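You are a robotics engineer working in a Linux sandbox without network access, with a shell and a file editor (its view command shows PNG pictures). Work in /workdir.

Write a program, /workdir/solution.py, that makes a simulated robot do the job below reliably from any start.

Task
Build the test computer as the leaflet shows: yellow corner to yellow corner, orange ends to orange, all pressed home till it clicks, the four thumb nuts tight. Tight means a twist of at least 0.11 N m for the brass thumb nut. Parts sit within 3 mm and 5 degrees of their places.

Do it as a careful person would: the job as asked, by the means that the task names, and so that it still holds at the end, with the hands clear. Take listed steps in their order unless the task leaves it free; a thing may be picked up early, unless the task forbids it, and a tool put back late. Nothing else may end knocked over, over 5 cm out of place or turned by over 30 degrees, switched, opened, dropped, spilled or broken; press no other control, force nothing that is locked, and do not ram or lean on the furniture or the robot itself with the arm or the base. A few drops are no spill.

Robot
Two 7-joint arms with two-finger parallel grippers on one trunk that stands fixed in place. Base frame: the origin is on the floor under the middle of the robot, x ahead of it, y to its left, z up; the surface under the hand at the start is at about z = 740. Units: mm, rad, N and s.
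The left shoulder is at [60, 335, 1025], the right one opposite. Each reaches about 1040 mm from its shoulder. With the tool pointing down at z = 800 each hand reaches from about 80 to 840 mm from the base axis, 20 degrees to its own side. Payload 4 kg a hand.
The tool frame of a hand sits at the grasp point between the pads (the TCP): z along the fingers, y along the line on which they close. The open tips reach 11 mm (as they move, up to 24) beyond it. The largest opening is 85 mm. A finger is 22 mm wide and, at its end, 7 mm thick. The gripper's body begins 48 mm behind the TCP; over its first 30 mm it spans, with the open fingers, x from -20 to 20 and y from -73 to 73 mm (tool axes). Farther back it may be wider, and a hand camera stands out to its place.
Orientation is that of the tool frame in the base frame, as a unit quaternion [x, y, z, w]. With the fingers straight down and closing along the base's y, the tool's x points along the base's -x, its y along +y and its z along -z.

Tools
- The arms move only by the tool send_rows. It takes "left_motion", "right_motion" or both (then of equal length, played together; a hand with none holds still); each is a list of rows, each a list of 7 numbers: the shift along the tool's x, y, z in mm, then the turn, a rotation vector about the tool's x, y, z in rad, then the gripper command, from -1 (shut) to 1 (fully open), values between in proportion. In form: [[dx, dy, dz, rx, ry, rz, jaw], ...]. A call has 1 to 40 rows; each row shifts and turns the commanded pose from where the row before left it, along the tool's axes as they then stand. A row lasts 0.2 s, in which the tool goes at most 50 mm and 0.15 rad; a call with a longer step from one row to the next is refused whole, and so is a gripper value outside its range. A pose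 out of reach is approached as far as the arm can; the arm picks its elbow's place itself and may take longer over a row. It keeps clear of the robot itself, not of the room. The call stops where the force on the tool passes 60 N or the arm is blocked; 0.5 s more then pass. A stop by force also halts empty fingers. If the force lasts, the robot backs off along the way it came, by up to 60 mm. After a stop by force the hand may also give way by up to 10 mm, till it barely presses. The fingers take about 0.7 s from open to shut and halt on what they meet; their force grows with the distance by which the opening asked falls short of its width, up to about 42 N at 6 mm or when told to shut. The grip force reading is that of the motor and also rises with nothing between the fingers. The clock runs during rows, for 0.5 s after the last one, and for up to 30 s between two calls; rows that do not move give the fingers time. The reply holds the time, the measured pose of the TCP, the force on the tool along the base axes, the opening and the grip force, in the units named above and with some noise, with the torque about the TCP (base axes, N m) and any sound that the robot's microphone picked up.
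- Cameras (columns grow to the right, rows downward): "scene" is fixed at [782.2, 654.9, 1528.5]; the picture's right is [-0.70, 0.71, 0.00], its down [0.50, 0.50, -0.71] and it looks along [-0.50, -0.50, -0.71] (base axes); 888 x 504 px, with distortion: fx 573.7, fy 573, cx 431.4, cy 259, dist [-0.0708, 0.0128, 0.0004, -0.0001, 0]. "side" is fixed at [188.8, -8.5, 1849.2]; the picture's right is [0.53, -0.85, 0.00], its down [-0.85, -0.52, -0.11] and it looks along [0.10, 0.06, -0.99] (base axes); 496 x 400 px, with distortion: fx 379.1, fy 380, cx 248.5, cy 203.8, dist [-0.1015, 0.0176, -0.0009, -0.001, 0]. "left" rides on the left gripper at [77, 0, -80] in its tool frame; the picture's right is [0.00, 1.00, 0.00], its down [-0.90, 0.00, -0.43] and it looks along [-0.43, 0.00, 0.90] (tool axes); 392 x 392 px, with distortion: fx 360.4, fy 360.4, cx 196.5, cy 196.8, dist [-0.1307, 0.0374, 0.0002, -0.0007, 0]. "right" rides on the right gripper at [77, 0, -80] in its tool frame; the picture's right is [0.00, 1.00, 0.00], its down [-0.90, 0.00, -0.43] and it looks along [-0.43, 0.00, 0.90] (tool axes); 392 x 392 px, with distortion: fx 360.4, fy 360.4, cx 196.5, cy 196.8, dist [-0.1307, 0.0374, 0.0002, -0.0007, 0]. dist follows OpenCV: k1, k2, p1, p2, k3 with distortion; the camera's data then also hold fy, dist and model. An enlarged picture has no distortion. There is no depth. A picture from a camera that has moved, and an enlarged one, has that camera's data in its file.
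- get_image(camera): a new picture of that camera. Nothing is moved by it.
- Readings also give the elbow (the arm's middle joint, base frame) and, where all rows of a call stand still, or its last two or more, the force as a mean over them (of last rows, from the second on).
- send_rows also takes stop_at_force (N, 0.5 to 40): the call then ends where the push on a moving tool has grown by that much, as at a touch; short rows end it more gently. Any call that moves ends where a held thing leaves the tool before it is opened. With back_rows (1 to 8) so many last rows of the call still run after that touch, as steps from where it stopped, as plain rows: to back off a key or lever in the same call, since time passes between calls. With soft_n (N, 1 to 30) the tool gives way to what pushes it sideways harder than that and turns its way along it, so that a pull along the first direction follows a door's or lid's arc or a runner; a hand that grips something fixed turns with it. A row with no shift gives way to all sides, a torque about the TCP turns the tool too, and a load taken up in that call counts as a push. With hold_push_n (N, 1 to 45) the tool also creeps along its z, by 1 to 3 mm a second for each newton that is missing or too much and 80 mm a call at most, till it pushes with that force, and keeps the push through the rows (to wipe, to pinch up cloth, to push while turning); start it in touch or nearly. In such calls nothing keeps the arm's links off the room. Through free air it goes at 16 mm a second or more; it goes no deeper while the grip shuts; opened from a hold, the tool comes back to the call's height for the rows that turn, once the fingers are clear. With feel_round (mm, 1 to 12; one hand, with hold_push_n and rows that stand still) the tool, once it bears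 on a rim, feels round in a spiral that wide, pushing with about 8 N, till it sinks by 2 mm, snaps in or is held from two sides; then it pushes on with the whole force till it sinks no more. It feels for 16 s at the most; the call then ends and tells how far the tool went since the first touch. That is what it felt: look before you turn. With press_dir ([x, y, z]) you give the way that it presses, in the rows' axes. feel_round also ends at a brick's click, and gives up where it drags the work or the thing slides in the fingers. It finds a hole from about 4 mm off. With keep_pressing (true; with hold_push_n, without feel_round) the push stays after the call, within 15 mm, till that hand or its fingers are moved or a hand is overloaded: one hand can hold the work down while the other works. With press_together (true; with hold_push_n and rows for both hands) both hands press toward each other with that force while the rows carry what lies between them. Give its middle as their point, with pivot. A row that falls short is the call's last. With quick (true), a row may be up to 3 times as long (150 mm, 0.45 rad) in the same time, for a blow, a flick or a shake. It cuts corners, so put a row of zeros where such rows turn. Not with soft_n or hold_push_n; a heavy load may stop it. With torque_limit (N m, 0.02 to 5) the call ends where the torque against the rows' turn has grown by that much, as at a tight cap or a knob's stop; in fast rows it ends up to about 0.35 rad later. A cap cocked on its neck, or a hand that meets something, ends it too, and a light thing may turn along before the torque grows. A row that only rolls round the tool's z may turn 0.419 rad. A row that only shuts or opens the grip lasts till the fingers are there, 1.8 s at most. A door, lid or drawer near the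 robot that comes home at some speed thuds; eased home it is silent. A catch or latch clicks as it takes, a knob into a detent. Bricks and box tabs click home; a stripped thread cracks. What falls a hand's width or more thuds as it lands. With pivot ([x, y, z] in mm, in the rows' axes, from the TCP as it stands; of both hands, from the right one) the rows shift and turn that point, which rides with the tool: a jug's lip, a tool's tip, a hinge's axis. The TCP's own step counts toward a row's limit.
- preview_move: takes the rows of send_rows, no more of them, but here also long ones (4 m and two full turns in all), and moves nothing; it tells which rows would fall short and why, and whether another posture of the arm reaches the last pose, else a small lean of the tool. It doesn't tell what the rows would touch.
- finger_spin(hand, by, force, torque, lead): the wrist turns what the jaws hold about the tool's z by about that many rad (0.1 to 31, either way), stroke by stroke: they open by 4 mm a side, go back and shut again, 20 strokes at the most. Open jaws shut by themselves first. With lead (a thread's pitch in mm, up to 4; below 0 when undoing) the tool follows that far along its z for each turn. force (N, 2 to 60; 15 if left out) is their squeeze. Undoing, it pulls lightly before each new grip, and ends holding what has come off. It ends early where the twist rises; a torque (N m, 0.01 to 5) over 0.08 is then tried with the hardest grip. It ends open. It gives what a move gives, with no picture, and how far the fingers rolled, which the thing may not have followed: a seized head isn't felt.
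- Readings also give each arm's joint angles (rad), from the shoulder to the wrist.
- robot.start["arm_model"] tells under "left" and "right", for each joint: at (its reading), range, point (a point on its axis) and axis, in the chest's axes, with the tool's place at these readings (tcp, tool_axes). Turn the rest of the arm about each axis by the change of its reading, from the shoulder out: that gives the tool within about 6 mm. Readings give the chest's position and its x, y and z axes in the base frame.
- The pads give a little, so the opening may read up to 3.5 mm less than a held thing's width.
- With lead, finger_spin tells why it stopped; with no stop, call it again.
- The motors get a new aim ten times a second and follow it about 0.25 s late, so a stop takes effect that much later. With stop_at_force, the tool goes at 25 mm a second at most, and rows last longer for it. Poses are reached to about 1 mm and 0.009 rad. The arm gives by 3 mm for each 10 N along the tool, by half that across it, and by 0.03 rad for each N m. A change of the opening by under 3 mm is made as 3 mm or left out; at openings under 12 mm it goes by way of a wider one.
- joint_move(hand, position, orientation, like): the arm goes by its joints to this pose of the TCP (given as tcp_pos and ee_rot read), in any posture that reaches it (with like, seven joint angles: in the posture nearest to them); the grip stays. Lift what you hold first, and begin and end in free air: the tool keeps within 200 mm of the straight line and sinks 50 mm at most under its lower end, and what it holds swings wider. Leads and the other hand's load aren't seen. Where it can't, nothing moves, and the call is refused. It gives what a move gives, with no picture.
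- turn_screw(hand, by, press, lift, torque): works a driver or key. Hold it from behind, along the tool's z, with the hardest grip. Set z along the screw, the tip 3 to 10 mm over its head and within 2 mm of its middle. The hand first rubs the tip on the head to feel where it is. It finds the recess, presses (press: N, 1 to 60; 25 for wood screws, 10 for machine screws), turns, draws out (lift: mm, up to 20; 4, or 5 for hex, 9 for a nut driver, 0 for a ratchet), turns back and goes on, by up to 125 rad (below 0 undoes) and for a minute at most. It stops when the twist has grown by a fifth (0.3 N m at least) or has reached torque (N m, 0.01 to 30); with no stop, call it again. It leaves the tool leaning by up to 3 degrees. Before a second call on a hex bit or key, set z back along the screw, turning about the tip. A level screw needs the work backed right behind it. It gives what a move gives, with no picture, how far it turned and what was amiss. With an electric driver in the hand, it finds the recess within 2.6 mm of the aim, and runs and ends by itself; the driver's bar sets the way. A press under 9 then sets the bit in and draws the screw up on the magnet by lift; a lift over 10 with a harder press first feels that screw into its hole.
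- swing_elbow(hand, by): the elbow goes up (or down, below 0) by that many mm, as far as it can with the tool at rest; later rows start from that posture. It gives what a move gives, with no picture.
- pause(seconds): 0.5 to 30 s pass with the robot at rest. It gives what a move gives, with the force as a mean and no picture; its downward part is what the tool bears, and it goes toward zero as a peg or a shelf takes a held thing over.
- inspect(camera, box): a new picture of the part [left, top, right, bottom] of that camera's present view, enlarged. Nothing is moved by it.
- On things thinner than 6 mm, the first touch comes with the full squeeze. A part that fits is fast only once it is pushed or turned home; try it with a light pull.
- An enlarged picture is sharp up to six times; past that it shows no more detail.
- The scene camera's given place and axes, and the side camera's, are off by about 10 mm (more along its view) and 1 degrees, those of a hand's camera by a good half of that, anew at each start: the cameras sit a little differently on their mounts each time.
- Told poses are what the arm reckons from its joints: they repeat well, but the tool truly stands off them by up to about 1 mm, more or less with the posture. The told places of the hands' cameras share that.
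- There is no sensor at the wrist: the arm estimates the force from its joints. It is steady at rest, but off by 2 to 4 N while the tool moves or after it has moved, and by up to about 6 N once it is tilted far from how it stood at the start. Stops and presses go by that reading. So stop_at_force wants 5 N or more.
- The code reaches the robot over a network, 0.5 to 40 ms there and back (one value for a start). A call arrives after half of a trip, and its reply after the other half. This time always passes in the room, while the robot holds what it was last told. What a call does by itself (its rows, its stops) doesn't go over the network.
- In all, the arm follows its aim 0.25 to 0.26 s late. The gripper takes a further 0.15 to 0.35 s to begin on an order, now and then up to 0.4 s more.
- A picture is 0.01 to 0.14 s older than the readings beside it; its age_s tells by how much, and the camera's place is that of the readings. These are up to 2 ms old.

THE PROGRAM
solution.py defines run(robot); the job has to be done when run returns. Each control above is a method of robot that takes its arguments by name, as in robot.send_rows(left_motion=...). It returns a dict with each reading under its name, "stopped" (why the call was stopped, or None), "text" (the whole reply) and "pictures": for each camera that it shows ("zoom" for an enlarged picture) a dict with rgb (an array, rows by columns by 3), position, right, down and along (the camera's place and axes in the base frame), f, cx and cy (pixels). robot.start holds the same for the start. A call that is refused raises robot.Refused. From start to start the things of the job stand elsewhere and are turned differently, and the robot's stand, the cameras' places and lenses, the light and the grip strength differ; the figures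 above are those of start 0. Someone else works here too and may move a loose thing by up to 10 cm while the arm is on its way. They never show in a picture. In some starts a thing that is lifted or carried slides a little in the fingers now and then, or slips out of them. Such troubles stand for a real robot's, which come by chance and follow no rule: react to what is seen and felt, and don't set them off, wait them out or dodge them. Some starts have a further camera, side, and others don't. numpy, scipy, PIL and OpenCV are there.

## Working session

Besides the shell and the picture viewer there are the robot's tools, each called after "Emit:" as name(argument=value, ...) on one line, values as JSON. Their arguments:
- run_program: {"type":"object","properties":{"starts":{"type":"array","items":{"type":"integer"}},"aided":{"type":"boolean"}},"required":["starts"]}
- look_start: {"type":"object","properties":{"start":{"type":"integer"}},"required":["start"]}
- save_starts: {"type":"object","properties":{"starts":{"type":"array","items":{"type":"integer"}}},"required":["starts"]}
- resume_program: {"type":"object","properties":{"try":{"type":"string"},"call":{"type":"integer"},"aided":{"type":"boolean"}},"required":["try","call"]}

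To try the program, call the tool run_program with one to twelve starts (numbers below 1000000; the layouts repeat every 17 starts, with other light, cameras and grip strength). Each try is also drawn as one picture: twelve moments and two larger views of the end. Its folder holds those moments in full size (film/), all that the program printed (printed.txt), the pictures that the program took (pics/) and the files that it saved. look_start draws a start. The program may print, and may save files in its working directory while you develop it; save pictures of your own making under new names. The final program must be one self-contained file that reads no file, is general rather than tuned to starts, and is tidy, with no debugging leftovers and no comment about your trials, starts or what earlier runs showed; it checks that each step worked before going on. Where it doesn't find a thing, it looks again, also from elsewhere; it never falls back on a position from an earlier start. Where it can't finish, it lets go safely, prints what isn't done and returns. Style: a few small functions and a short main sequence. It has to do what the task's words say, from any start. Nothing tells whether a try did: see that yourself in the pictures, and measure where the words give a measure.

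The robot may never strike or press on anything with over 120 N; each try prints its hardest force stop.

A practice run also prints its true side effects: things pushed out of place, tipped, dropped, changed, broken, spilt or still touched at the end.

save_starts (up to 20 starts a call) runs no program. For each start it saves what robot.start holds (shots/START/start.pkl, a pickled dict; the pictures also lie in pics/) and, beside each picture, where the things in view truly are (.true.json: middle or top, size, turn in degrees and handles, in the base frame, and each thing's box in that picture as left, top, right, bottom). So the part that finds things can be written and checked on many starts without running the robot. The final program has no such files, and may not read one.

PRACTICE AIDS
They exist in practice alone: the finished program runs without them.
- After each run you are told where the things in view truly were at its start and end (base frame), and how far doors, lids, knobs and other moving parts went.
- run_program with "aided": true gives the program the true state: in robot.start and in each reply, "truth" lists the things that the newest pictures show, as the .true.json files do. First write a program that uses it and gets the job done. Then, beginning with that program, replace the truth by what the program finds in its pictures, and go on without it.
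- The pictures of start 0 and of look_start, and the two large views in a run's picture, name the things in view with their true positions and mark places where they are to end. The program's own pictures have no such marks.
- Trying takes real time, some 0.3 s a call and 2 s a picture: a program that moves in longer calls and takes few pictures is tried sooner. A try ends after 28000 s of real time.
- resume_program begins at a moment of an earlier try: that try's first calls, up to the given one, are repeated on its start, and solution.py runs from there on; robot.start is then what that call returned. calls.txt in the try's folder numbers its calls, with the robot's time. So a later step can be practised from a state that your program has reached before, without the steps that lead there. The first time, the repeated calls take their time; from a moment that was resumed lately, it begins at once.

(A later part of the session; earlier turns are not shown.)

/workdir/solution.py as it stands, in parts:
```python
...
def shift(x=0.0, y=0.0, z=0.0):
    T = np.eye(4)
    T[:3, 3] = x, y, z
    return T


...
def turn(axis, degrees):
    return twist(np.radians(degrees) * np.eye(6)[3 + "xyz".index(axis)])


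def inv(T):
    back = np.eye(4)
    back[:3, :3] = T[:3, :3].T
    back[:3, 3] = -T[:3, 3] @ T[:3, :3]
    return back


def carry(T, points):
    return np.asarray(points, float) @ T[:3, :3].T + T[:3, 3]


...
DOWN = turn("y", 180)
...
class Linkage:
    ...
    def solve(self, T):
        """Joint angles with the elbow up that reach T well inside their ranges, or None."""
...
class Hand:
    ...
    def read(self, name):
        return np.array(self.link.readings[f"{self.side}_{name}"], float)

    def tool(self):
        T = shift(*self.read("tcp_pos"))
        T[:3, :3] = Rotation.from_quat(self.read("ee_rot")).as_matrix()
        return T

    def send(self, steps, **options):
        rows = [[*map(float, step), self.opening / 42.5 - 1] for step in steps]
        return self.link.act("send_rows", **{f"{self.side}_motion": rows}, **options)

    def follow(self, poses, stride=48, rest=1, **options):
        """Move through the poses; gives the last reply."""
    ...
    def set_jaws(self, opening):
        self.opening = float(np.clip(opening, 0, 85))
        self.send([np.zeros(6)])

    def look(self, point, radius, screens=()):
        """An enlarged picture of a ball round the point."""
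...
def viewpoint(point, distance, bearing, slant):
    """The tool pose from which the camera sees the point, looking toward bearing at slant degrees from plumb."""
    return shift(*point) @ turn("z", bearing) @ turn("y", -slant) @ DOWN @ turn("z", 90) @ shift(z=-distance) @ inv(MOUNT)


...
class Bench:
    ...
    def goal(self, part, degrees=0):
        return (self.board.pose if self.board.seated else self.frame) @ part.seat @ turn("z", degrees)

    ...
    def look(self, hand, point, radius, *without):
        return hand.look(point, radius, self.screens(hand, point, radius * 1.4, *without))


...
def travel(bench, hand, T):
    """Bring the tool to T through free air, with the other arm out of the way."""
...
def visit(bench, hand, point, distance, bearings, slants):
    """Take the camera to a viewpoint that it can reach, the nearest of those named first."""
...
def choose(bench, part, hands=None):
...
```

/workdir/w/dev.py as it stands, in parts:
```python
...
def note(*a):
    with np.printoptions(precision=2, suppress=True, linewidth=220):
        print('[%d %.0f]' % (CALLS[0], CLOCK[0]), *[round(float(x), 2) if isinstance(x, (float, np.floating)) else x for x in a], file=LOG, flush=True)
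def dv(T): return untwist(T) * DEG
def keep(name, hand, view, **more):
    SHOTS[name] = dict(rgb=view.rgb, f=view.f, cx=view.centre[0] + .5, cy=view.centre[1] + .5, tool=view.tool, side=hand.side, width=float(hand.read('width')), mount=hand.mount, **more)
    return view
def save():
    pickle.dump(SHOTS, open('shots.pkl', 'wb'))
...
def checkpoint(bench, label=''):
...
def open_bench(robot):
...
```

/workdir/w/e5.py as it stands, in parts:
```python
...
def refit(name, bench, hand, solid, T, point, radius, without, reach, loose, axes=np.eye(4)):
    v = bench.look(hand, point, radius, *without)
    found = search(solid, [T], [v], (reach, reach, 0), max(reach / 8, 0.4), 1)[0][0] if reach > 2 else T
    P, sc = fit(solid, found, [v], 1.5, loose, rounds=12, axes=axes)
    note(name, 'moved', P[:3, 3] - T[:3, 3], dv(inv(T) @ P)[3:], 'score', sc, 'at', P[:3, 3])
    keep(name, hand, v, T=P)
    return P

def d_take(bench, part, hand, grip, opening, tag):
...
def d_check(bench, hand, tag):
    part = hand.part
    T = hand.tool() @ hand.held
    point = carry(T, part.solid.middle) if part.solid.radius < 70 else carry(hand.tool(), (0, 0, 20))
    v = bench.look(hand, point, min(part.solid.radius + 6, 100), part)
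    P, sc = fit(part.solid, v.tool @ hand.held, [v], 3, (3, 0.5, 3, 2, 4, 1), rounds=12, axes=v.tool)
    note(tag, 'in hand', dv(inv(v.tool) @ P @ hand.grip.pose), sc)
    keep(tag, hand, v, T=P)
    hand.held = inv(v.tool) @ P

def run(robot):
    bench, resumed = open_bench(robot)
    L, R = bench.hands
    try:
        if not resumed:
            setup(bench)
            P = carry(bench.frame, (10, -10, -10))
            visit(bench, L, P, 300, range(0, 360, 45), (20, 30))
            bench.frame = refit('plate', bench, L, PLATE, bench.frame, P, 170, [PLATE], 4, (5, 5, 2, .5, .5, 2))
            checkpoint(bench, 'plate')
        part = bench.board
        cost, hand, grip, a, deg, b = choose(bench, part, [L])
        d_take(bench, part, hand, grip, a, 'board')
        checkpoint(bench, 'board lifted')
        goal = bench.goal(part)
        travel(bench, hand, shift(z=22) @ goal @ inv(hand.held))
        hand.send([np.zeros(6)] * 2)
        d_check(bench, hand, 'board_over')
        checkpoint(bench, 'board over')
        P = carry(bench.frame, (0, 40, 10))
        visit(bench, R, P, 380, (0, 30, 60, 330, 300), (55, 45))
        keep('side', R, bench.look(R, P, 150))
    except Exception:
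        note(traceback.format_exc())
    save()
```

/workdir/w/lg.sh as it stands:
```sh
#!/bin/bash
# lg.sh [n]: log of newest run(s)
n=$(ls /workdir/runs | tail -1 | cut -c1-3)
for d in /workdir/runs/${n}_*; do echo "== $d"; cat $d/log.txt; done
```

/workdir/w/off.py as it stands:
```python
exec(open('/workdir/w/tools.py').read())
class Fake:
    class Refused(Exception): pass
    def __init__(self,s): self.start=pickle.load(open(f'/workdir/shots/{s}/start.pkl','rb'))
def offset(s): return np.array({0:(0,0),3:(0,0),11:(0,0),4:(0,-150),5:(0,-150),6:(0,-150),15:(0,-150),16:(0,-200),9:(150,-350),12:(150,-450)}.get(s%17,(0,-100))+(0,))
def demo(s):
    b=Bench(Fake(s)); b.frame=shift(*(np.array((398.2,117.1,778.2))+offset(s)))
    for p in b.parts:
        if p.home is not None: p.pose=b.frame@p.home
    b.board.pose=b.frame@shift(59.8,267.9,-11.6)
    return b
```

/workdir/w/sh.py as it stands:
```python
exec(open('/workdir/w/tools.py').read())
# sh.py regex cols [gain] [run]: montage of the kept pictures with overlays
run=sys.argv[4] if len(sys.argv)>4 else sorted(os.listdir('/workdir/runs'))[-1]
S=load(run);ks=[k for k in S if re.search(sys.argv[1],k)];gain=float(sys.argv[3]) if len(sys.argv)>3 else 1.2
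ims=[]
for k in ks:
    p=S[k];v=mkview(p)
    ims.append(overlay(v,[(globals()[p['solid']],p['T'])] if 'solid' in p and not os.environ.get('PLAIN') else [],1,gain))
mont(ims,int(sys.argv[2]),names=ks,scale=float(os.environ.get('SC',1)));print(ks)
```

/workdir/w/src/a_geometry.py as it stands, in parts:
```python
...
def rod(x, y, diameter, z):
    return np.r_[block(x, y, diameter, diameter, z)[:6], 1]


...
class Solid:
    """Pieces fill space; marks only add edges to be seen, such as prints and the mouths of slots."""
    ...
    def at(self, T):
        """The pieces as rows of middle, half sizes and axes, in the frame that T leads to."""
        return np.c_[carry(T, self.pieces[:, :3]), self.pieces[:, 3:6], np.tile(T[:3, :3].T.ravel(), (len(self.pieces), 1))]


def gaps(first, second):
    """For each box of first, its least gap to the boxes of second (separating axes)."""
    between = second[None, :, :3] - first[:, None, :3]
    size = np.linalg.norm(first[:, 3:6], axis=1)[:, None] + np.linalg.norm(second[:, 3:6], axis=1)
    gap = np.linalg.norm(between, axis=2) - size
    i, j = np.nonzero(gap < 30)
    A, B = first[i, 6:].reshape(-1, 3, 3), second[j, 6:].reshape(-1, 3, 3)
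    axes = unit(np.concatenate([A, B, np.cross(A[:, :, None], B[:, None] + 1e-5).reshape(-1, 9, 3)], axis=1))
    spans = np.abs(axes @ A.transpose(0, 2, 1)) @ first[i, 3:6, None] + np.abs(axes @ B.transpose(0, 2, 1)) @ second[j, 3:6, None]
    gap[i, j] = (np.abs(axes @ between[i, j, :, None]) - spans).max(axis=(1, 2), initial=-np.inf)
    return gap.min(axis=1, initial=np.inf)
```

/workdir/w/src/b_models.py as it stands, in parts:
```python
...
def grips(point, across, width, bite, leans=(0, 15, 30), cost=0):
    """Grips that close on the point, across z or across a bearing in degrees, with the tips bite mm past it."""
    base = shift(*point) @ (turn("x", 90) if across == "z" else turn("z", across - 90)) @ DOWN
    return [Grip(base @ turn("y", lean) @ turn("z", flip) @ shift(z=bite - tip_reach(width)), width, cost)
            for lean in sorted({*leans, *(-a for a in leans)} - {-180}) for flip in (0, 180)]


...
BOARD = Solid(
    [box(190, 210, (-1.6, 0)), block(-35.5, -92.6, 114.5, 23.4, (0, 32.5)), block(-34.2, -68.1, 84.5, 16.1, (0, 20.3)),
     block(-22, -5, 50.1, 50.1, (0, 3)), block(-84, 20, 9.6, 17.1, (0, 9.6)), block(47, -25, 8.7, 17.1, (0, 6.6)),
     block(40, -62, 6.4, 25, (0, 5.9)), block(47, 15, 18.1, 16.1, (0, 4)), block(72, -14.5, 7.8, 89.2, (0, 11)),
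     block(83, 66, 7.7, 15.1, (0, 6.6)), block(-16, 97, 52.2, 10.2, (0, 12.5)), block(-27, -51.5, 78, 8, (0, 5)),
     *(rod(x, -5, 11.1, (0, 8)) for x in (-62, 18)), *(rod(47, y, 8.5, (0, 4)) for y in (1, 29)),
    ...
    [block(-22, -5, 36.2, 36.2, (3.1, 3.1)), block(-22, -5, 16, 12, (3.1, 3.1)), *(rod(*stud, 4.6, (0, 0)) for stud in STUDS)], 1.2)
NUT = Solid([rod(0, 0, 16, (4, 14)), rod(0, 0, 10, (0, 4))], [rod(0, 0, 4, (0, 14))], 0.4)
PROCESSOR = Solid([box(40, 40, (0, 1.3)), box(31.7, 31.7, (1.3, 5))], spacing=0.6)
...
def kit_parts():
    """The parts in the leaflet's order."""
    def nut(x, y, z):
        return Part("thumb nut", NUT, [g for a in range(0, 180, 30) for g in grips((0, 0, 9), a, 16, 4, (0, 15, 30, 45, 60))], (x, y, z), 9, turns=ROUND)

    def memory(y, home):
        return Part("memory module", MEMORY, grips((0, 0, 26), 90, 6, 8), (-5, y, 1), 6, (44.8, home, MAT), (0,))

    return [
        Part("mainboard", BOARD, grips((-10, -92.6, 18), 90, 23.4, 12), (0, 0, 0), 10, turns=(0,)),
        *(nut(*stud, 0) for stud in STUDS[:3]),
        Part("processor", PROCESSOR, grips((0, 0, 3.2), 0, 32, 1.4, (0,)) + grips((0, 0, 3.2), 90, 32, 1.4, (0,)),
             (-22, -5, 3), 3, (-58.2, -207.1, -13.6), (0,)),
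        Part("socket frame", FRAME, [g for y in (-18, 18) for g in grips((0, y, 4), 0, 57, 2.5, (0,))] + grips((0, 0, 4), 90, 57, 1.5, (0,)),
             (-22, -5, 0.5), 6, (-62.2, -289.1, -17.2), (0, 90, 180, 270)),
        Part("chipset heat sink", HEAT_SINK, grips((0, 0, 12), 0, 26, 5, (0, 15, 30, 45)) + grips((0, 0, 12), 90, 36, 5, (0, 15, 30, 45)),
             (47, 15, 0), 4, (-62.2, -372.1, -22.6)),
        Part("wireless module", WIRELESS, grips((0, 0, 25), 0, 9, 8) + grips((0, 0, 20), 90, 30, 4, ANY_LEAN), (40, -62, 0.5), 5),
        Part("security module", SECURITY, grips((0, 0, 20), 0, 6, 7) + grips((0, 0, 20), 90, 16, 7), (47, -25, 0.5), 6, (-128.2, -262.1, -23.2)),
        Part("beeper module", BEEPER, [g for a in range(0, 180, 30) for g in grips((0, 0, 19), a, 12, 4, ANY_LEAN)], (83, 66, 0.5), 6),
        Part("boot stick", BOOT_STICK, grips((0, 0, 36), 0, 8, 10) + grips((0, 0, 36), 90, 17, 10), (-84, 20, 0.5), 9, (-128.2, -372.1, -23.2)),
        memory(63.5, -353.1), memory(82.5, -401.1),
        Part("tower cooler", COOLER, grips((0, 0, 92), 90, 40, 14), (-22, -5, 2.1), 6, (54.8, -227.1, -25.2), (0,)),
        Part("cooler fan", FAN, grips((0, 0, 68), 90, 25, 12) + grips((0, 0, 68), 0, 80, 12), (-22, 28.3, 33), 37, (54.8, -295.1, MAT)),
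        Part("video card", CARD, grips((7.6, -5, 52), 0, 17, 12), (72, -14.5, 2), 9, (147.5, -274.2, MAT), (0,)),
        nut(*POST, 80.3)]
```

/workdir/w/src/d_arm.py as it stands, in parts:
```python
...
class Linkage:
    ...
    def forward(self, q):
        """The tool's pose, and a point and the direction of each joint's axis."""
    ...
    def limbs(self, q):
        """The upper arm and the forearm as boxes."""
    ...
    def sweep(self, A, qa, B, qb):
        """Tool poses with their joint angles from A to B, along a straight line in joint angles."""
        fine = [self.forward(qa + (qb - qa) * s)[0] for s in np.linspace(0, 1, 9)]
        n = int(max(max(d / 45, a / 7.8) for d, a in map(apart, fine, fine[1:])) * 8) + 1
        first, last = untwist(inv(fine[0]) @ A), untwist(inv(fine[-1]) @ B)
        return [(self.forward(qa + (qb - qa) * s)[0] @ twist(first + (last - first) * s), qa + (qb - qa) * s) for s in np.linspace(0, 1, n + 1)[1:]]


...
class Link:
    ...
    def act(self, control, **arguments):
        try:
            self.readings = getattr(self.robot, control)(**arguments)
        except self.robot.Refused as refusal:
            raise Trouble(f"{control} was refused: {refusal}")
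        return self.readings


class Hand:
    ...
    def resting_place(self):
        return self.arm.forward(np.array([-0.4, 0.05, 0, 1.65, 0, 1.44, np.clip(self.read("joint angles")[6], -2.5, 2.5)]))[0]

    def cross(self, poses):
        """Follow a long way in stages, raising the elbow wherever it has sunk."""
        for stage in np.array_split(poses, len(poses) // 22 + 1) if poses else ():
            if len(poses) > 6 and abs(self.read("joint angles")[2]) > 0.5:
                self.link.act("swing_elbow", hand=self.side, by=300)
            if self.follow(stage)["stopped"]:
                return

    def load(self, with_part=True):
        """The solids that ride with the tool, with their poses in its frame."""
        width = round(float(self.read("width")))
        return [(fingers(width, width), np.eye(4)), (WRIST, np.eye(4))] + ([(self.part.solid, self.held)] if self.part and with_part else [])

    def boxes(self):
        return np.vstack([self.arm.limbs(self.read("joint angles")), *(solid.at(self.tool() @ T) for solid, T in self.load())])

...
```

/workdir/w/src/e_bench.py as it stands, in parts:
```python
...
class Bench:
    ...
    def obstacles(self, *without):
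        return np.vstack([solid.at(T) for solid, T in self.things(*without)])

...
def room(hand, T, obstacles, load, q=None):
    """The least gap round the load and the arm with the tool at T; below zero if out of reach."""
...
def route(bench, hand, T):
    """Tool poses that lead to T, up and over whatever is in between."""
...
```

View /workdir/w/a.png

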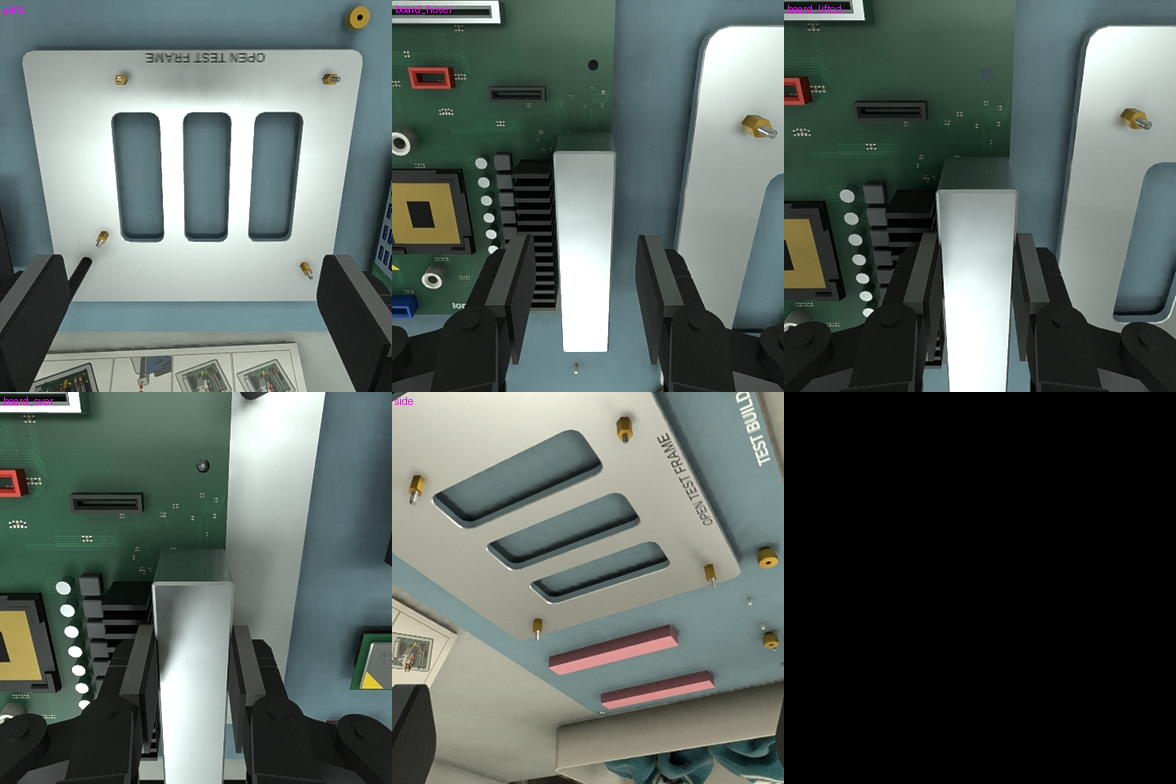

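```bash
cd /workdir; python3 - <<'EOF'
p='/workdir/w/src/b_models.py'; s=open(p).read()
s=s.replace("grips((-10, -92.6, 18), 90, 23.4, 12)","grips((-20, -92.6, 27), 90, 23.4, 5.5, (0,))")
s=s.replace("grips((0, 0, 26), 90, 6, 8)","[g for x in (0, -20, 20, -40, 40) for g in grips((x, 0, 26), 90, 6, 8, (0,), abs(x) / 10)]")
open(p,'w').write(s)
s=open('/workdir/w/e5.py').read()
s=s[:s.index('def run(robot)')]
s=s.replace("keep(name, hand, v, T=P)","keep(name, hand, v, T=P, solid=sname(solid))").replace("keep(tag, hand, v, T=P)","keep(tag, hand, v, T=P, solid=sname(part.solid))")
s+='''
def sname(solid): return next(k for k, v in globals().items() if v is solid)

def d_over(bench, hand, degrees, tag, above=6):
    part = hand.part
    travel(bench, hand, shift(z=part.travel + above + 14) @ bench.goal(part, degrees) @ inv(hand.held))
    hand.send([np.zeros(6)] * 2)
    d_check(bench, hand, tag + '_over')
    if part is not bench.board:
        bench.board.pose = refit(tag + '_board', bench, hand, BOARD, bench.board.pose, bench.goal(part)[:3, 3], 75, [bench.board], 1.5, (1, 1, .3, .1, .1, .2))
    T = bench.goal(part, degrees) @ inv(hand.held)
    hand.follow([shift(z=part.travel + 3) @ T], stride=8, rest=2)
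    return T

def d_down(hand, T, force, beyond=1.5, stride=1.5):
    r = hand.follow([shift(z=-beyond) @ T], stride=stride, rest=0, stop_at_force=force)
    note('down', hand.tool()[:3, 3] - T[:3, 3], hand.read('ft_force'), hand.read('torque'), bool(r['stopped']), sounds(r))

def sounds(r):
    return [l for l in r['text'].split('\\n') if l.strip() and not l.startswith(('left', 'right', 'time_s', 'chest', 'stopped'))], {k: v for k, v in r.items() if not k.startswith(('left', 'right', 'time_s', 'chest', 'stopped', 'text', 'pictures'))}

def d_release(bench, hand, opening, tag, back=45):
    part = hand.part
    part.pose, hand.part = hand.tool() @ hand.held, None
    hand.set_jaws(opening)
    hand.follow([hand.tool() @ shift(z=-back)], stride=15, rest=3)
    point = carry(part.pose, part.solid.middle) if part.solid.radius < 70 else carry(hand.tool(), (0, 0, 60))
    part.pose = refit(tag + '_left', bench, hand, part.solid, part.pose, point, min(part.solid.radius + 6, 100), [part], 2, (2, 2, 2, 3, 3, 2))
    note(tag, 'off seat', dv(inv(bench.goal(part)) @ part.pose))
'''
open('/workdir/w/x0.py','w').write(s)
EOF
cat > w/build.sh <<'EOF'
#!/bin/bash
# build.sh exp.py ...  -> solution.py = src + dev + exps
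cd /workdir; cat w/src/[a-y]_*.py w/dev.py "$@" > solution.py; python3 -m py_compile solution.py
EOF
cat > w/e6.py <<'EOF'
def run(robot):
    bench, resumed = open_bench(robot)
    L, R = bench.hands
    try:
        part = bench.board
        cost, hand, grip, a, deg, b = choose(bench, part, [L])
        d_take(bench, part, hand, grip, a, 'board')
        T = d_over(bench, hand, 0, 'board')
        d_down(hand, T, 12)
        d_release(bench, hand, b, 'board')
        P = carry(bench.frame, (0, 0, 0))
        visit(bench, L, P, 280, range(0, 360, 45), (20, 30))
        part.pose = refit('board_seated', bench, L, BOARD, part.pose, P, 150, [part], 2, (2, 2, 2, 2, 2, 2))
        note('off seat', dv(inv(bench.frame) @ part.pose))
        part.seated = True
        checkpoint(bench, 'board seated')
        part = bench.parts[1]
        cost, hand, grip, a, deg, b = choose(bench, part, [L])
        d_take(bench, part, hand, grip, a, 'nut')
        checkpoint(bench, 'nut lifted')
        # show it to the other camera
        travel(bench, L, shift(480, 60, 1000) @ turn('z', 0) @ DOWN)
        P = carry(L.tool() @ L.held, (0, 0, 5))
        for k, (bear, sl) in enumerate(((150, 75), (170, 100))):
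            V = viewpoint(P, 200, bear, sl)
            if R.arm.solve(V) is None: note('no', bear, sl); continue
            travel(bench, R, V); R.send([np.zeros(6)] * 2)
            keep(f'nutside{k}', R, R.look(P, 20), T=L.tool() @ L.held, solid='NUT')
    except Exception:
        note(traceback.format_exc())
    save()
EOF
w/build.sh w/x0.py w/e6.py; cat runs/012*/calls.txt | head -12
```

```text
1 1.3 s send_rows
2 1.3 s inspect
3 1.3 s inspect
4 2.6 s send_rows
5 2.7 s inspect
6 2.7 s inspect
7 4.8 s send_rows
8 4.8 s inspect
9 5.9 s pause
10 9.4 s send_rows
11 13.3 s send_rows
12 15.0 s send_rows
```

Emit:
resume_program(try="012_start13", call=9)

```text
start 13: the program ran to its end; ended at 42 s after 29 calls; force stops 0; side effects: rig nut1 is still touched; picture: runs/013_start13/film.png
truly, at the start (base frame, mm): green mainboard middle [458.0, 285.0, 782.0], turned -90.0 degrees; processor middle [340.0, -190.0, 767.0], turned -90.0 degrees; brass thumb nut middle [256.0, 276.0, 758.0], turned 178.0 degrees; brass thumb nut middle [297.0, 281.0, 758.0], turned -134.0 degrees; brass thumb nut middle [240.0, 366.0, 758.0], turned 1.0 degrees; brass thumb nut middle [268.0, 132.0, 758.0], turned 78.0 degrees; socket frame middle [336.0, -272.0, 764.0], turned -90.0 degrees; chipset heat sink middle [336.0, -355.0, 765.0], turned -90.0 degrees; wireless module middle [226.0, -408.0, 752.0], turned -122.0 degrees; security module middle [270.0, -245.0, 769.0], turned -90.0 degrees; beeper module middle [257.0, -422.0, 745.0], turned -91.0 degrees; boot stick middle [270.0, -355.0, 778.0], turned -90.0 degrees; white memory module middle [443.0, -336.0, 769.0], turned -90.0 degrees; white memory module middle [443.0, -384.0, 769.0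], turned -90.0 degrees; tower cooler middle [453.0, -195.0, 808.0], turned -90.0 degrees; cooler fan middle [453.0, -278.0, 792.0], turned -90.0 degrees
truly, at the end (base frame, mm): green mainboard middle [398.0, 17.0, 794.0], turned -90.0 degrees; processor middle [340.0, -190.0, 767.0], turned -90.0 degrees; brass thumb nut middle [256.0, 276.0, 758.0], turned 178.0 degrees; brass thumb nut middle [481.0, 61.0, 978.0], turned 165.0 degrees; brass thumb nut middle [240.0, 366.0, 758.0], turned 0.0 degrees; brass thumb nut middle [268.0, 132.0, 758.0], turned 78.0 degrees; socket frame middle [336.0, -272.0, 764.0], turned -90.0 degrees; chipset heat sink middle [336.0, -355.0, 765.0], turned -90.0 degrees; wireless module middle [226.0, -408.0, 752.0], turned -122.0 degrees; security module middle [270.0, -245.0, 769.0], turned -90.0 degrees; beeper module middle [257.0, -422.0, 745.0], turned -91.0 degrees; boot stick middle [270.0, -355.0, 778.0], turned -90.0 degrees; white memory module middle [443.0, -336.0, 769.0], turned -90.0 degrees; white memory module middle [443.0, -384.0, 769.0], turned -90.0 degrees; tower cooler middle [453.0, -195.0, 808.0], turned -90.0 degrees; cooler fan middle [453.0, -278.0, 792.0], turned -90.0 degrees
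```

```bash
cd /workdir; w/lg.sh; python3 w/sh.py . 5
```

```text
== /workdir/runs/013_start13
[0 0] resumed /workdir/runs/012_start13/state_9_5.90.pkl 5.9
[12 10] board_hover moved [0.35 0.36 0.02] [ 0.17 -0.11 -0.03] score 0.54 at [458.35 285.36 766.62]
[14 12] at grip [-0.08  0.06  0.18 -0.06 -0.12  0.2 ] None
[15 13] gripped 24.8 35.3 [-0.7  1.   1.1]
[16 15] lifted 24.8 [-0.1 -0.1 -4. ] [-0.19  0.28  0.16]
[17 15] board_lifted in hand [ 0.32 -0.05  0.36 -0.07  0.   -0.13] 0.55
[20 19] board_over in hand [ 0.36 -0.08  0.36 -0.09  0.   -0.09] 0.55
[22 23] down [ 0.2  -0.33 -0.15] [-0.3 -1.7  1.3] [ 0.36 -0.05  0.15] False ([], {})
[25 26] board_left moved [0.34 0.1  0.17] [-0.14 -0.02 -0.13] score 0.59 at [398.92  17.51 778.7 ]
[25 26] board off seat [ 0.5  -0.    0.46  0.12 -0.12 -0.05]
[27 27] board_seated moved [-0.01 -0.03 -0.68] [ 0.03 -0.2  -0.01] score 0.6 at [398.91  17.48 778.02]
[27 27] off seat [ 0.49 -0.04 -0.21  0.15 -0.32 -0.07]
[28 28] CHECKPOINT board seated call 28
[31 33] nut_hover moved [ 0.74  0.52 -0.02] [-0.05 -0.44 -0.  ] score 0.24 at [297.74 281.52 750.98]
[33 35] at grip [ 0.72  0.35  0.02  0.16 -0.16 -0.04] None
[34 36] gripped 15.5 35.7 [0.2 0.2 0.3]
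[35 38] lifted 15.5 [-0.2  0.5 -1. ] [-0.06  0.15  0.12]
[36 38] nut_lifted in hand [-2.58 -0.82  2.67 -1.22  2.96 -0.03] 0.32
[37 40] CHECKPOINT nut lifted call 37
[38 42] no 150 75
[38 42] no 170 100
['board_hover', 'board_lifted', 'board_over', 'board_left', 'board_seated', 'nut_hover', 'nut_lifted']
```

View /workdir/w/a.png

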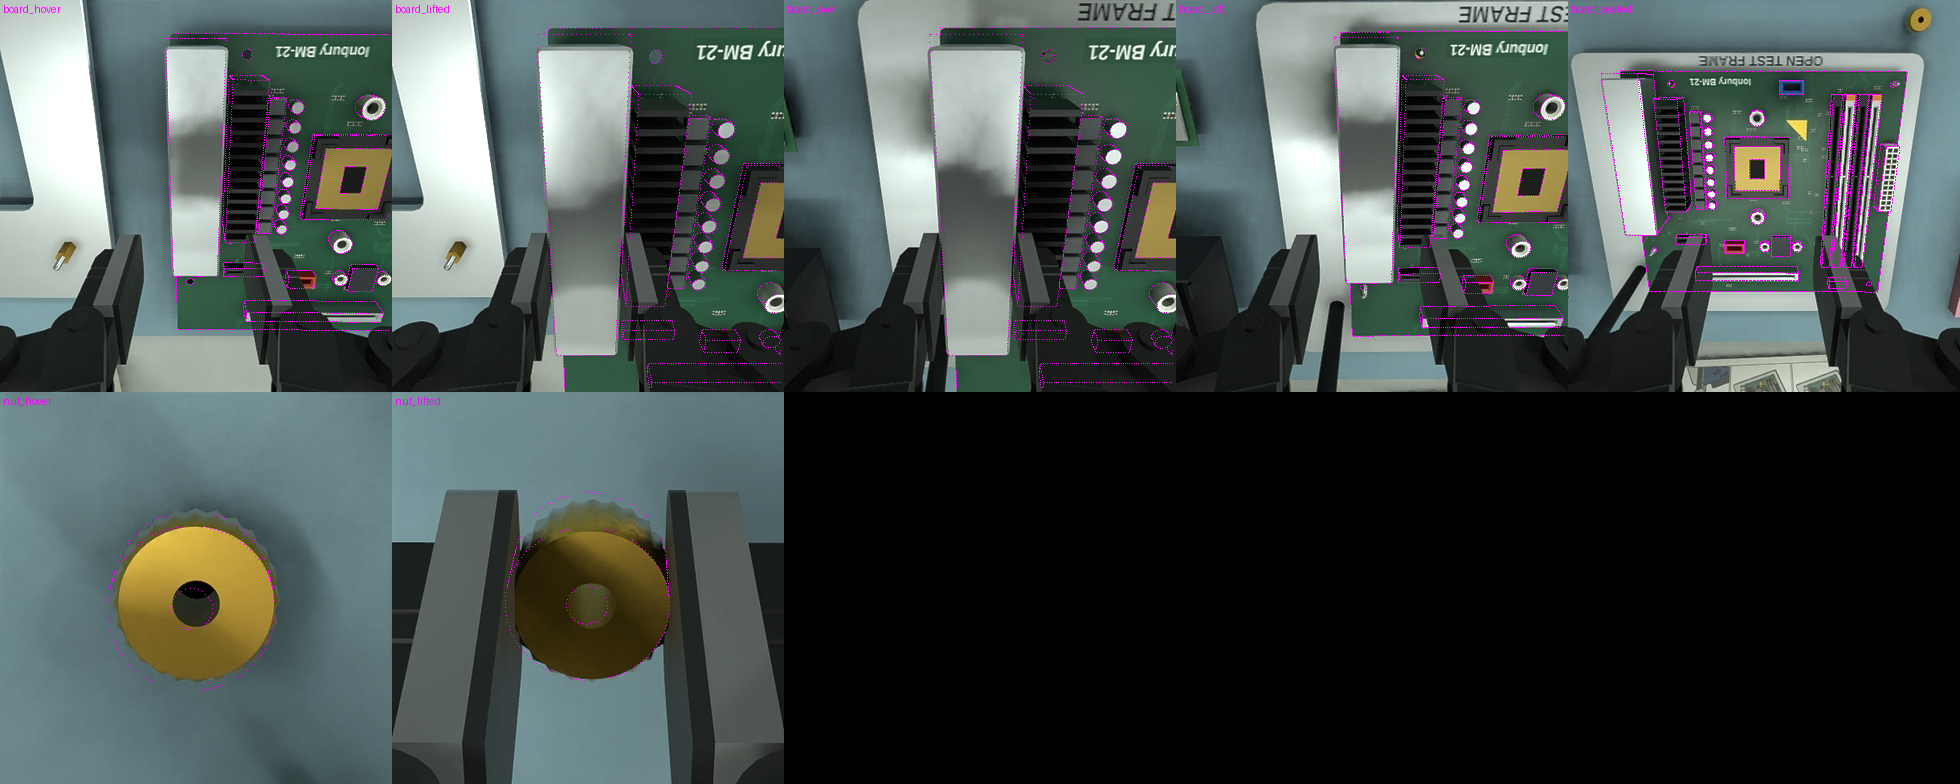

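```bash
cd /workdir; python3 - <<'EOF'
p='/workdir/w/src/b_models.py'; s=open(p).read()
s=s.replace("NUT = Solid([rod(0, 0, 16, (4, 14)), rod(0, 0, 10, (0, 4))], [rod(0, 0, 4, (0, 14))], 0.4)","NUT = Solid([rod(0, 0, 15, (4, 14)), rod(0, 0, 10, (0, 4))], [rod(0, 0, 4.4, (14, 14))], 0.4)")
open(p,'w').write(s)
EOF
cat >> w/x0.py <<'EOF'

def d_show(bench, hand, tag, yaws=(0, 90)):
    other, part = bench.other(hand), hand.part
    s = 1 if hand.side == 'left' else -1
    first = True
    for k, yaw in enumerate(yaws):
        best = None
        for flip in (0, 180):
            Q = shift(480, 70 * s, 1020) @ turn('z', yaw + flip) @ shift(*-part.solid.middle)
            T = Q @ inv(hand.held)
            q = hand.arm.solve(T)
            if q is not None:
                c = np.abs(q - hand.read('joint angles')).max()
                if best is None or c < best[0]: best = c, T
        if best is None: note('no show', yaw); continue
        if first: travel(bench, hand, best[1])
        else: hand.follow([best[1]])
        hand.send([np.zeros(6)] * 2)
        P = carry(hand.tool() @ hand.held, part.solid.middle)
        if first:
            for sl in (100, 92, 85, 75):
                V = viewpoint(P, 230 + part.solid.radius * .6, 90 * s, sl)
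                if other.arm.solve(V) is not None: break
            other.set_jaws(85)
            travel(bench, other, V); other.send([np.zeros(6)] * 2)
        first = False
        keep(f'{tag}_side{k}', other, other.look(P, part.solid.radius + 5), T=hand.tool() @ hand.held, solid=sname(part.solid), holder=hand.tool())
        if part.solid.radius > 40:
            keep(f'{tag}_sidez{k}', other, other.look(carry(hand.tool() @ hand.held, (0, 0, 10)), 48), T=hand.tool() @ hand.held, solid=sname(part.solid), holder=hand.tool())
    other.cross(route(bench, other, other.resting_place()) or [])
EOF
cat > w/e7.py <<'EOF'
def run(robot):
    bench, resumed = open_bench(robot)
    L, R = bench.hands
    try:
        part = bench.parts[1]
        cost, hand, grip, a, deg, b = choose(bench, part, [L])
        d_take(bench, part, hand, grip, a, 'nut')
        d_show(bench, hand, 'nut', (0,))
        T = d_over(bench, hand, deg, 'nut')
        checkpoint(bench, 'nut over')
        d_down(hand, T, 6)
        for i in range(4):
            r = bench.link.act('finger_spin', hand=hand.side, by=12, force=15, torque=0.13, lead=0.7)
            note('spin', hand.tool()[:3, 3] - T[:3, 3], hand.read('width'), r['stopped'], sounds(r))
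            P = bench.goal(part)
            keep(f'spin{i}', hand, bench.look(hand, carry(P, (0, 0, 10)), 20), T=P, solid='NUT')
    except Exception:
        note(traceback.format_exc())
    save()
EOF
w/build.sh w/x0.py w/e7.py
```

```text
(no output)
```

Emit:
resume_program(try="013_start13", call=28)

```text
start 13: the program ran to its end; ended at 46 s after 12 calls; force stops 0; side effects: rig nut1 is still touched; picture: runs/014_start13/film.png
truly, at the start (base frame, mm): green mainboard middle [458.0, 285.0, 782.0], turned -90.0 degrees; processor middle [340.0, -190.0, 767.0], turned -90.0 degrees; brass thumb nut middle [256.0, 276.0, 758.0], turned 178.0 degrees; brass thumb nut middle [297.0, 281.0, 758.0], turned -134.0 degrees; brass thumb nut middle [240.0, 366.0, 758.0], turned 1.0 degrees; brass thumb nut middle [268.0, 132.0, 758.0], turned 78.0 degrees; socket frame middle [336.0, -272.0, 764.0], turned -90.0 degrees; chipset heat sink middle [336.0, -355.0, 765.0], turned -90.0 degrees; wireless module middle [226.0, -408.0, 752.0], turned -122.0 degrees; security module middle [270.0, -245.0, 769.0], turned -90.0 degrees; beeper module middle [257.0, -422.0, 745.0], turned -91.0 degrees; boot stick middle [270.0, -355.0, 778.0], turned -90.0 degrees; white memory module middle [443.0, -336.0, 769.0], turned -90.0 degrees; white memory module middle [443.0, -384.0, 769.0], turned -90.0 degrees; tower cooler middle [453.0, -195.0, 808.0], turned -90.0 degrees; cooler fan middle [453.0, -278.0, 792.0], turned -90.0 degrees
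truly, at the end (base frame, mm): green mainboard middle [398.0, 17.0, 794.0], turned -90.0 degrees; processor middle [340.0, -190.0, 767.0], turned -90.0 degrees; brass thumb nut middle [256.0, 276.0, 758.0], turned 178.0 degrees; brass thumb nut middle [367.0, 458.0, 1072.0], turned -90.0 degrees; brass thumb nut middle [240.0, 366.0, 758.0], turned 0.0 degrees; brass thumb nut middle [268.0, 132.0, 758.0], turned 78.0 degrees; socket frame middle [336.0, -272.0, 764.0], turned -90.0 degrees; chipset heat sink middle [336.0, -355.0, 765.0], turned -90.0 degrees; wireless module middle [226.0, -408.0, 752.0], turned -122.0 degrees; security module middle [270.0, -245.0, 769.0], turned -90.0 degrees; beeper module middle [257.0, -422.0, 745.0], turned -91.0 degrees; boot stick middle [270.0, -355.0, 778.0], turned -90.0 degrees; white memory module middle [443.0, -336.0, 769.0], turned -90.0 degrees; white memory module middle [443.0, -384.0, 769.0], turned -90.0 degrees; tower cooler middle [453.0, -195.0, 808.0], turned -90.0 degrees; cooler fan middle [453.0, -278.0, 792.0], turned -90.0 degrees
```

```bash
cd /workdir; w/lg.sh; python3 w/sh.py . 5; tail -6 runs/014*/raw.txt | cut -c1-700
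```

```text
== /workdir/runs/014_start13
[0 0] resumed /workdir/runs/013_start13/state_28_28.30.pkl 28.3
[31 32] nut_hover moved [ 0.24  0.49 -0.14] [-0.27 -0.23 -0.  ] score 0.57 at [297.24 281.49 750.86]
[33 35] at grip [-0.32  0.31 -0.31  0.09 -0.01  0.06] None
[34 36] gripped 15.5 35.4 [0.2 0.9 0.5]
[35 38] lifted 15.5 [ 0.2  0.5 -0.5] [ 0.08 -0.02  0.05]
[36 38] nut_lifted in hand [-0.05  0.07  0.86  0.7   0.64  0.08] 0.52
[40 46] Traceback (most recent call last):
  File "solution.py", line 955, in run
    d_show(bench, hand, 'nut', (0,))
    ~~~~~~^^^^^^^^^^^^^^^^^^^^^^^^^^
  File "solution.py", line 942, in d_show
    travel(bench, other, V); other.send([np.zeros(6)] * 2)
    ~~~~~~^^^^^^^^^^^^^^^^^
  File "solution.py", line 691, in travel
    raise Trouble(f"no free way for the {hand.side} arm")
<run_path>.Trouble: no free way for the right arm

['nut_hover', 'nut_lifted']
[34 36.1] send_rows l 1  [299.6, 286.7, 779.9] F [0.2, 0.9, 0.5] M [-0.13, 0.14, 0.21] w 15.5 35.4 q [-0.22, 0.543, -0.157, 2.402, -0.386, 0.367, 2.545] left joints allow a turn about the tool's z of: [2.269, -6.283]
[35 38.2] send_rows l 8  [299.6, 286.1, 829.4] F [0.2, 0.5, -0.5] M [0.08, -0.02, 0.05] w 15.5 35.4 q [-0.164, 0.374, -0.084, 2.36, -0.344, 0.576, 2.484] left joints allow a turn about the tool's z of: [2.618, -6.283]
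[37 41.0] send_rows l 11  [484.4, 75.7, 1042.4] F [-0.2, 0.4, 0.6] M [-0.03, 0.02, 0.15] w 15.5 35.3 q [0.305, 0.489, -0.131, 1.264, -0.19, 1.438, 1.702] left joints allow a turn about the tool's z of: [2.269, -5.236]
[38 42.0] send_rows l 2  [484.6, 75.5, 1042.3] F [-0.2, 0.2, 0.5] M [-0.05, 0.09, 0.1] w 15.5 36.0 q [0.305, 0.489, -0.131, 1.262, -0.19, 1.438, 1.702] left joints allow a turn about the tool's z of: [2.269, -5.236]
[39 42.7] send_rows r 1  [497.5, -381.8, 1048.1] F [0.1, -1.0, -0.1] M [0.14, 0.06, 0.07] w 85.3 0.0 q [0.504, 0.408, 0.935, 1.485, -0.33, 1.412, -2.697] right joints allow a turn about the tool's z of: [1.047, -6.283]
[40 45.6] send_rows l 12  [366.3, 458.4, 1094.5] F [0.2, -0.4, -0.6] M [0.18, 0.09, 0.17] w 15.5 36.6 q [-0.216, 0.044, 0.197, 1.66, -0.012, 1.438, 1.716] left joints allow a turn about the tool's z of: [1.222, -4.712]
```

View /workdir/w/a.png

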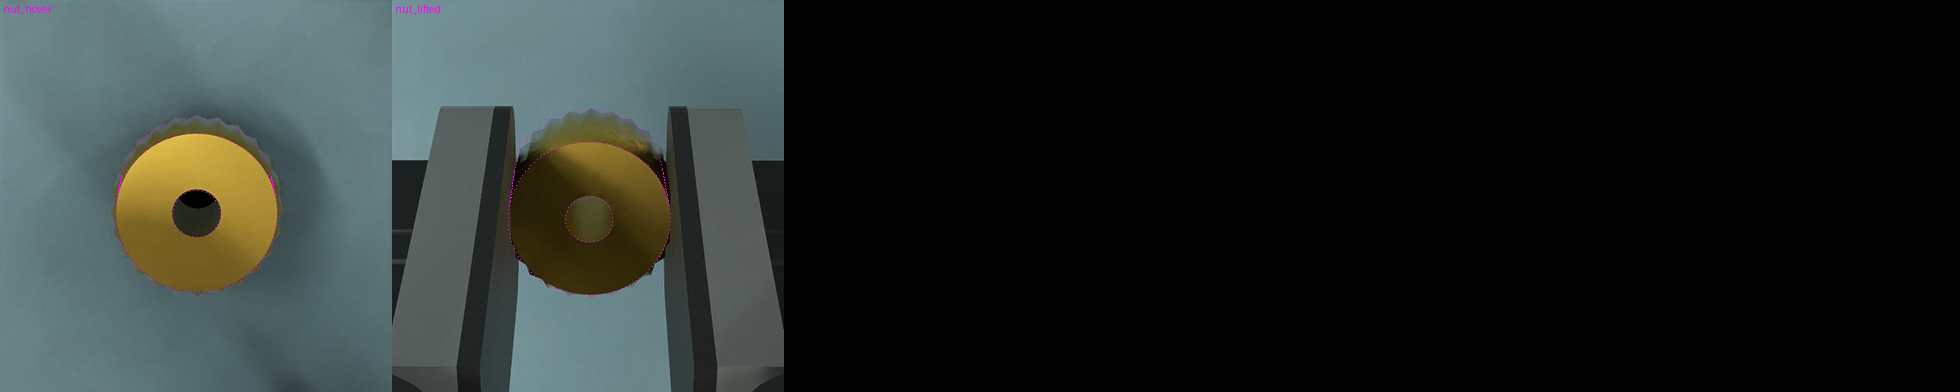

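```bash
cd /workdir; cat >> w/off.py <<'EOF'
def setq(b,h,q,w=85):
    T=h.arm.forward(np.array(q))[0]; r=dict(b.link.readings); r[h.side+'_joint angles']=list(q); r[h.side+'_tcp_pos']=T[:3,3]; r[h.side+'_ee_rot']=Rotation.from_matrix(T[:3,:3]).as_quat(); r[h.side+'_width']=w; b.link.readings=r
EOF
python3 - <<'EOF'
exec(open('/workdir/w/off.py').read())
b=demo(13);L,R=b.hands
setq(b,L,[-0.216, 0.044, 0.197, 1.66, -0.012, 1.438, 1.716],15)
for sl in (100,92,85,75):
    V=viewpoint((480,70,1020),238,90,sl);q=R.arm.solve(V);print(sl,V[:3,3],q)
    if q is not None:
        ob=np.vstack([b.obstacles(),L.boxes()])
        print(room(R,V,ob,R.load()),[gaps(s.at(V@T),ob).min() for s,T in R.load()],gaps(R.arm.limbs(q),ob[3:]), route(b,R,V) is not None)
        print([(round(room(R,P,ob,R.load(),a))) for P,a in R.arm.sweep(R.tool(),R.read('joint angles'),V,q)])
EOF
```

```text
100 [ 480.    -66.76 1031.58] [-0.09  0.61  0.    1.92 -1.34  1.4  -0.62]
31.737956302996395 [np.float64(31.737956302996395), np.float64(71.42034552552224)] [42.91 57.68] False
[26, 24, 27, 29, 24, 23, 30, 29, 37, 36, 32, 34, 33, 33, 33, 33, 33, 32]
92 [ 480.    -63.82 1050.5 ] [-0.04  0.49  0.    1.87 -1.24  1.32 -0.82]
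32.90655964771065 [np.float64(32.90655964771065), np.float64(104.7081643577398)] [ 61.6  105.16] False
[27, 27, 22, 30, 26, 36, 30, 27, 23, 48, 48, 39, 49, 33, 38, 31, 33]
85 [ 480.    -59.11 1066.58] [ 0.01  0.41  0.    1.8  -1.13  1.26 -1.  ]
28.37045055002443 [np.float64(33.20460711330031), np.float64(123.71512244983967)] [74.32 38.37] False
[28, 30, 25, 22, 32, 38, 30, 25, 37, 35, 33, 31, 30, 29, 29, 28]
75 [ 480.    -49.06 1088.29] [ 0.1   0.33  0.    1.68 -0.94  1.22 -1.29]
32.37283197165266 [np.float64(32.37283197165266), np.float64(148.6314513780814)] [85.72 61.6 ] False
[26, 33, 25, 27, 25, 22, 20, 52, 51, 51, 50, 46, 36, 31, 32]
```

```bash
cd /workdir; sed -i 's/np.nonzero(gap < 30)/np.nonzero(gap < 40)/' w/src/a_geometry.py; w/build.sh w/x0.py w/e7.py
```

```text
(no output)
```

Emit:
resume_program(try="013_start13", call=28)

```text
start 13: the program ran to its end; ended at 109 s after 32 calls; force stops 0; side effects: none; picture: runs/015_start13/film.png
truly, at the start (base frame, mm): green mainboard middle [458.0, 285.0, 782.0], turned -90.0 degrees; processor middle [340.0, -190.0, 767.0], turned -90.0 degrees; brass thumb nut middle [256.0, 276.0, 758.0], turned 178.0 degrees; brass thumb nut middle [297.0, 281.0, 758.0], turned -134.0 degrees; brass thumb nut middle [240.0, 366.0, 758.0], turned 1.0 degrees; brass thumb nut middle [268.0, 132.0, 758.0], turned 78.0 degrees; socket frame middle [336.0, -272.0, 764.0], turned -90.0 degrees; chipset heat sink middle [336.0, -355.0, 765.0], turned -90.0 degrees; wireless module middle [226.0, -408.0, 752.0], turned -122.0 degrees; security module middle [270.0, -245.0, 769.0], turned -90.0 degrees; beeper module middle [257.0, -422.0, 745.0], turned -91.0 degrees; boot stick middle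 [270.0, -355.0, 778.0], turned -90.0 degrees; white memory module middle [443.0, -336.0, 769.0], turned -90.0 degrees; white memory module middle [443.0, -384.0, 769.0], turned -90.0 degrees; tower cooler middle [453.0, -195.0, 808.0], turned -90.0 degrees; cooler fan middle [453.0, -278.0, 792.0], turned -90.0 degrees
truly, at the end (base frame, mm): green mainboard middle [399.0, 16.0, 794.0], turned -90.0 degrees; processor middle [340.0, -190.0, 767.0], turned -90.0 degrees; brass thumb nut middle [256.0, 276.0, 758.0], turned 178.0 degrees; brass thumb nut middle [450.0, -80.0, 790.0], turned -135.0 degrees; brass thumb nut middle [240.0, 366.0, 758.0], turned 1.0 degrees; brass thumb nut middle [268.0, 132.0, 758.0], turned 78.0 degrees; socket frame middle [336.0, -272.0, 764.0], turned -90.0 degrees; chipset heat sink middle [336.0, -355.0, 765.0], turned -90.0 degrees; wireless module middle [226.0, -408.0, 752.0], turned -122.0 degrees; security module middle [270.0, -245.0, 769.0], turned -90.0 degrees; beeper module middle [257.0, -422.0, 745.0], turned -91.0 degrees; boot stick middle [270.0, -355.0, 778.0], turned -90.0 degrees; white memory module middle [443.0, -336.0, 769.0], turned -90.0 degrees; white memory module middle [443.0, -384.0, 769.0], turned -90.0 degrees; tower cooler middle [453.0, -196.0, 808.0], turned -90.0 degrees; cooler fan middle [453.0, -278.0, 792.0], turned -90.0 degrees
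```

```bash
cd /workdir; w/lg.sh; python3 w/sh.py 'side|over|board|spin' 4; tail -6 runs/015*/raw.txt | cut -c1-700
```

```text
== /workdir/runs/015_start13
[0 0] resumed /workdir/runs/013_start13/state_28_28.30.pkl 28.3
[31 32] nut_hover moved [ 0.09  0.54 -0.15] [0.04 0.08 0.  ] score 0.57 at [297.09 281.54 750.85]
[33 35] at grip [-0.25  0.34 -0.07 -0.17 -0.04 -0.18] None
[34 36] gripped 15.5 35.7 [0.  0.5 0.5]
[35 38] lifted 15.5 [-0.1  0.6 -0.3] [-0.09 -0.12  0.1 ]
[36 38] nut_lifted in hand [-0.01  0.24  0.78  1.17  0.22  0.24] 0.5
[48 58] nut_over in hand [-0.    0.34  0.86  1.53  0.06  0.26] 0.52
[49 58] nut_board moved [-0.19  0.37  0.16] [-0.04 -0.01 -0.15] score 0.63 at [398.72  17.84 778.18]
[51 61] CHECKPOINT nut over call 51
[52 63] down [-0.08  0.23  3.43] [-0.5 -0.2  0.4] [-0.12 -0.02  0.49] True ([], {})
[53 75] spin [ 0.52 -0.07  3.73] 24.8 the twist at the wrist rose to the torque asked for (['fingers rolled: 0.192', 'strokes: 2'], {'fingers rolled': 0.192, 'strokes': 2})
[55 86] spin [ 0.72 -0.47  5.23] 24.8 the twist at the wrist rose to the torque asked for (['fingers rolled: 0.017', 'strokes: 2'], {'fingers rolled': 0.017, 'strokes': 2})
[57 97] spin [1.52 0.13 5.53] 24.8 the twist at the wrist rose to the torque asked for (['fingers rolled: 0.035', 'strokes: 2'], {'fingers rolled': 0.035, 'strokes': 2})
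[59 109] spin [2.22 0.63 5.03] 24.8 the twist at the wrist rose to the torque asked for (['fingers rolled: 0.035', 'strokes: 2'], {'fingers rolled': 0.035, 'strokes': 2})
['nut_hover', 'nut_side0', 'nut_over', 'nut_board', 'spin0', 'spin1', 'spin2', 'spin3']
[51 61.0] pause r 0 {'seconds': 0.5} [368.3, -458.6, 1095.2] F [-0.2, 0.1, 0.5] M [0.01, -0.2, 0.12] w 85.3 0.2 q [-0.374, 0.051, 0.024, 1.649, 0.003, 1.44, -0.773]
[52 63.0] send_rows l 10 {'stop_at_force': 6} [450.5, -72.7, 811.2] F [-0.5, -0.2, 0.4] M [-0.12, -0.02, 0.49] w 15.5 36.0 q [0.658, 0.757, -0.035, 1.588, -0.309, 0.674, 1.126] left joints allow a turn about the tool's z of: [2.967, -4.712] stopped in row 7 (left hand): the force on the tool changed by as much as was asked; the commanded pose now lies on the row's line, as far along as the tool got
[53 74.8] finger_spin l 0 {'hand': 'left', 'by': 12, 'force': 15, 'torque': 0.13, 'lead': 0.7} [451.1, -73.0, 811.5] F [0.8, 2.1, -2.1] M [-0.31, 0.24, 0.26] w 24.8 0.0 q [0.567, 0.777, -0.169, 1.567, -0.18, 0.681, 1.452] fingers rolled: 0.192 strokes: 2 stopped: the twist at the wrist rose to the torque asked for
[55 85.8] finger_spin l 0 {'hand': 'left', 'by': 12, 'force': 15, 'torque': 0.13, 'lead': 0.7} [451.3, -73.4, 813.0] F [0.4, 2.2, -0.1] M [-0.04, 0.08, 0.38] w 24.8 0.0 q [0.559, 0.782, -0.183, 1.553, -0.171, 0.702, 1.449] fingers rolled: 0.017 strokes: 2 stopped: the twist at the wrist rose to the torque asked for
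[57 97.4] finger_spin l 0 {'hand': 'left', 'by': 12, 'force': 15, 'torque': 0.13, 'lead': 0.7} [452.1, -72.8, 813.3] F [-0.6, 1.1, -1.1] M [0.06, -0.05, 0.2] w 24.8 0.0 q [0.538, 0.787, -0.206, 1.546, -0.157, 0.709, 1.482] fingers rolled: 0.035 strokes: 2 stopped: the twist at the wrist rose to the torque asked for
[59 108.9] finger_spin l 0 {'hand': 'left', 'by': 12, 'force': 15, 'torque': 0.13, 'lead': 0.7} [452.8, -72.3, 812.8] F [0.2, 0.5, 0.1] M [-0.1, 0.04, 0.19] w 24.8 0.1 q [0.506, 0.796, -0.241, 1.539, -0.143, 0.716, 1.529] fingers rolled: 0.035 strokes: 2 stopped: the twist at the wrist rose to the torque asked for
```

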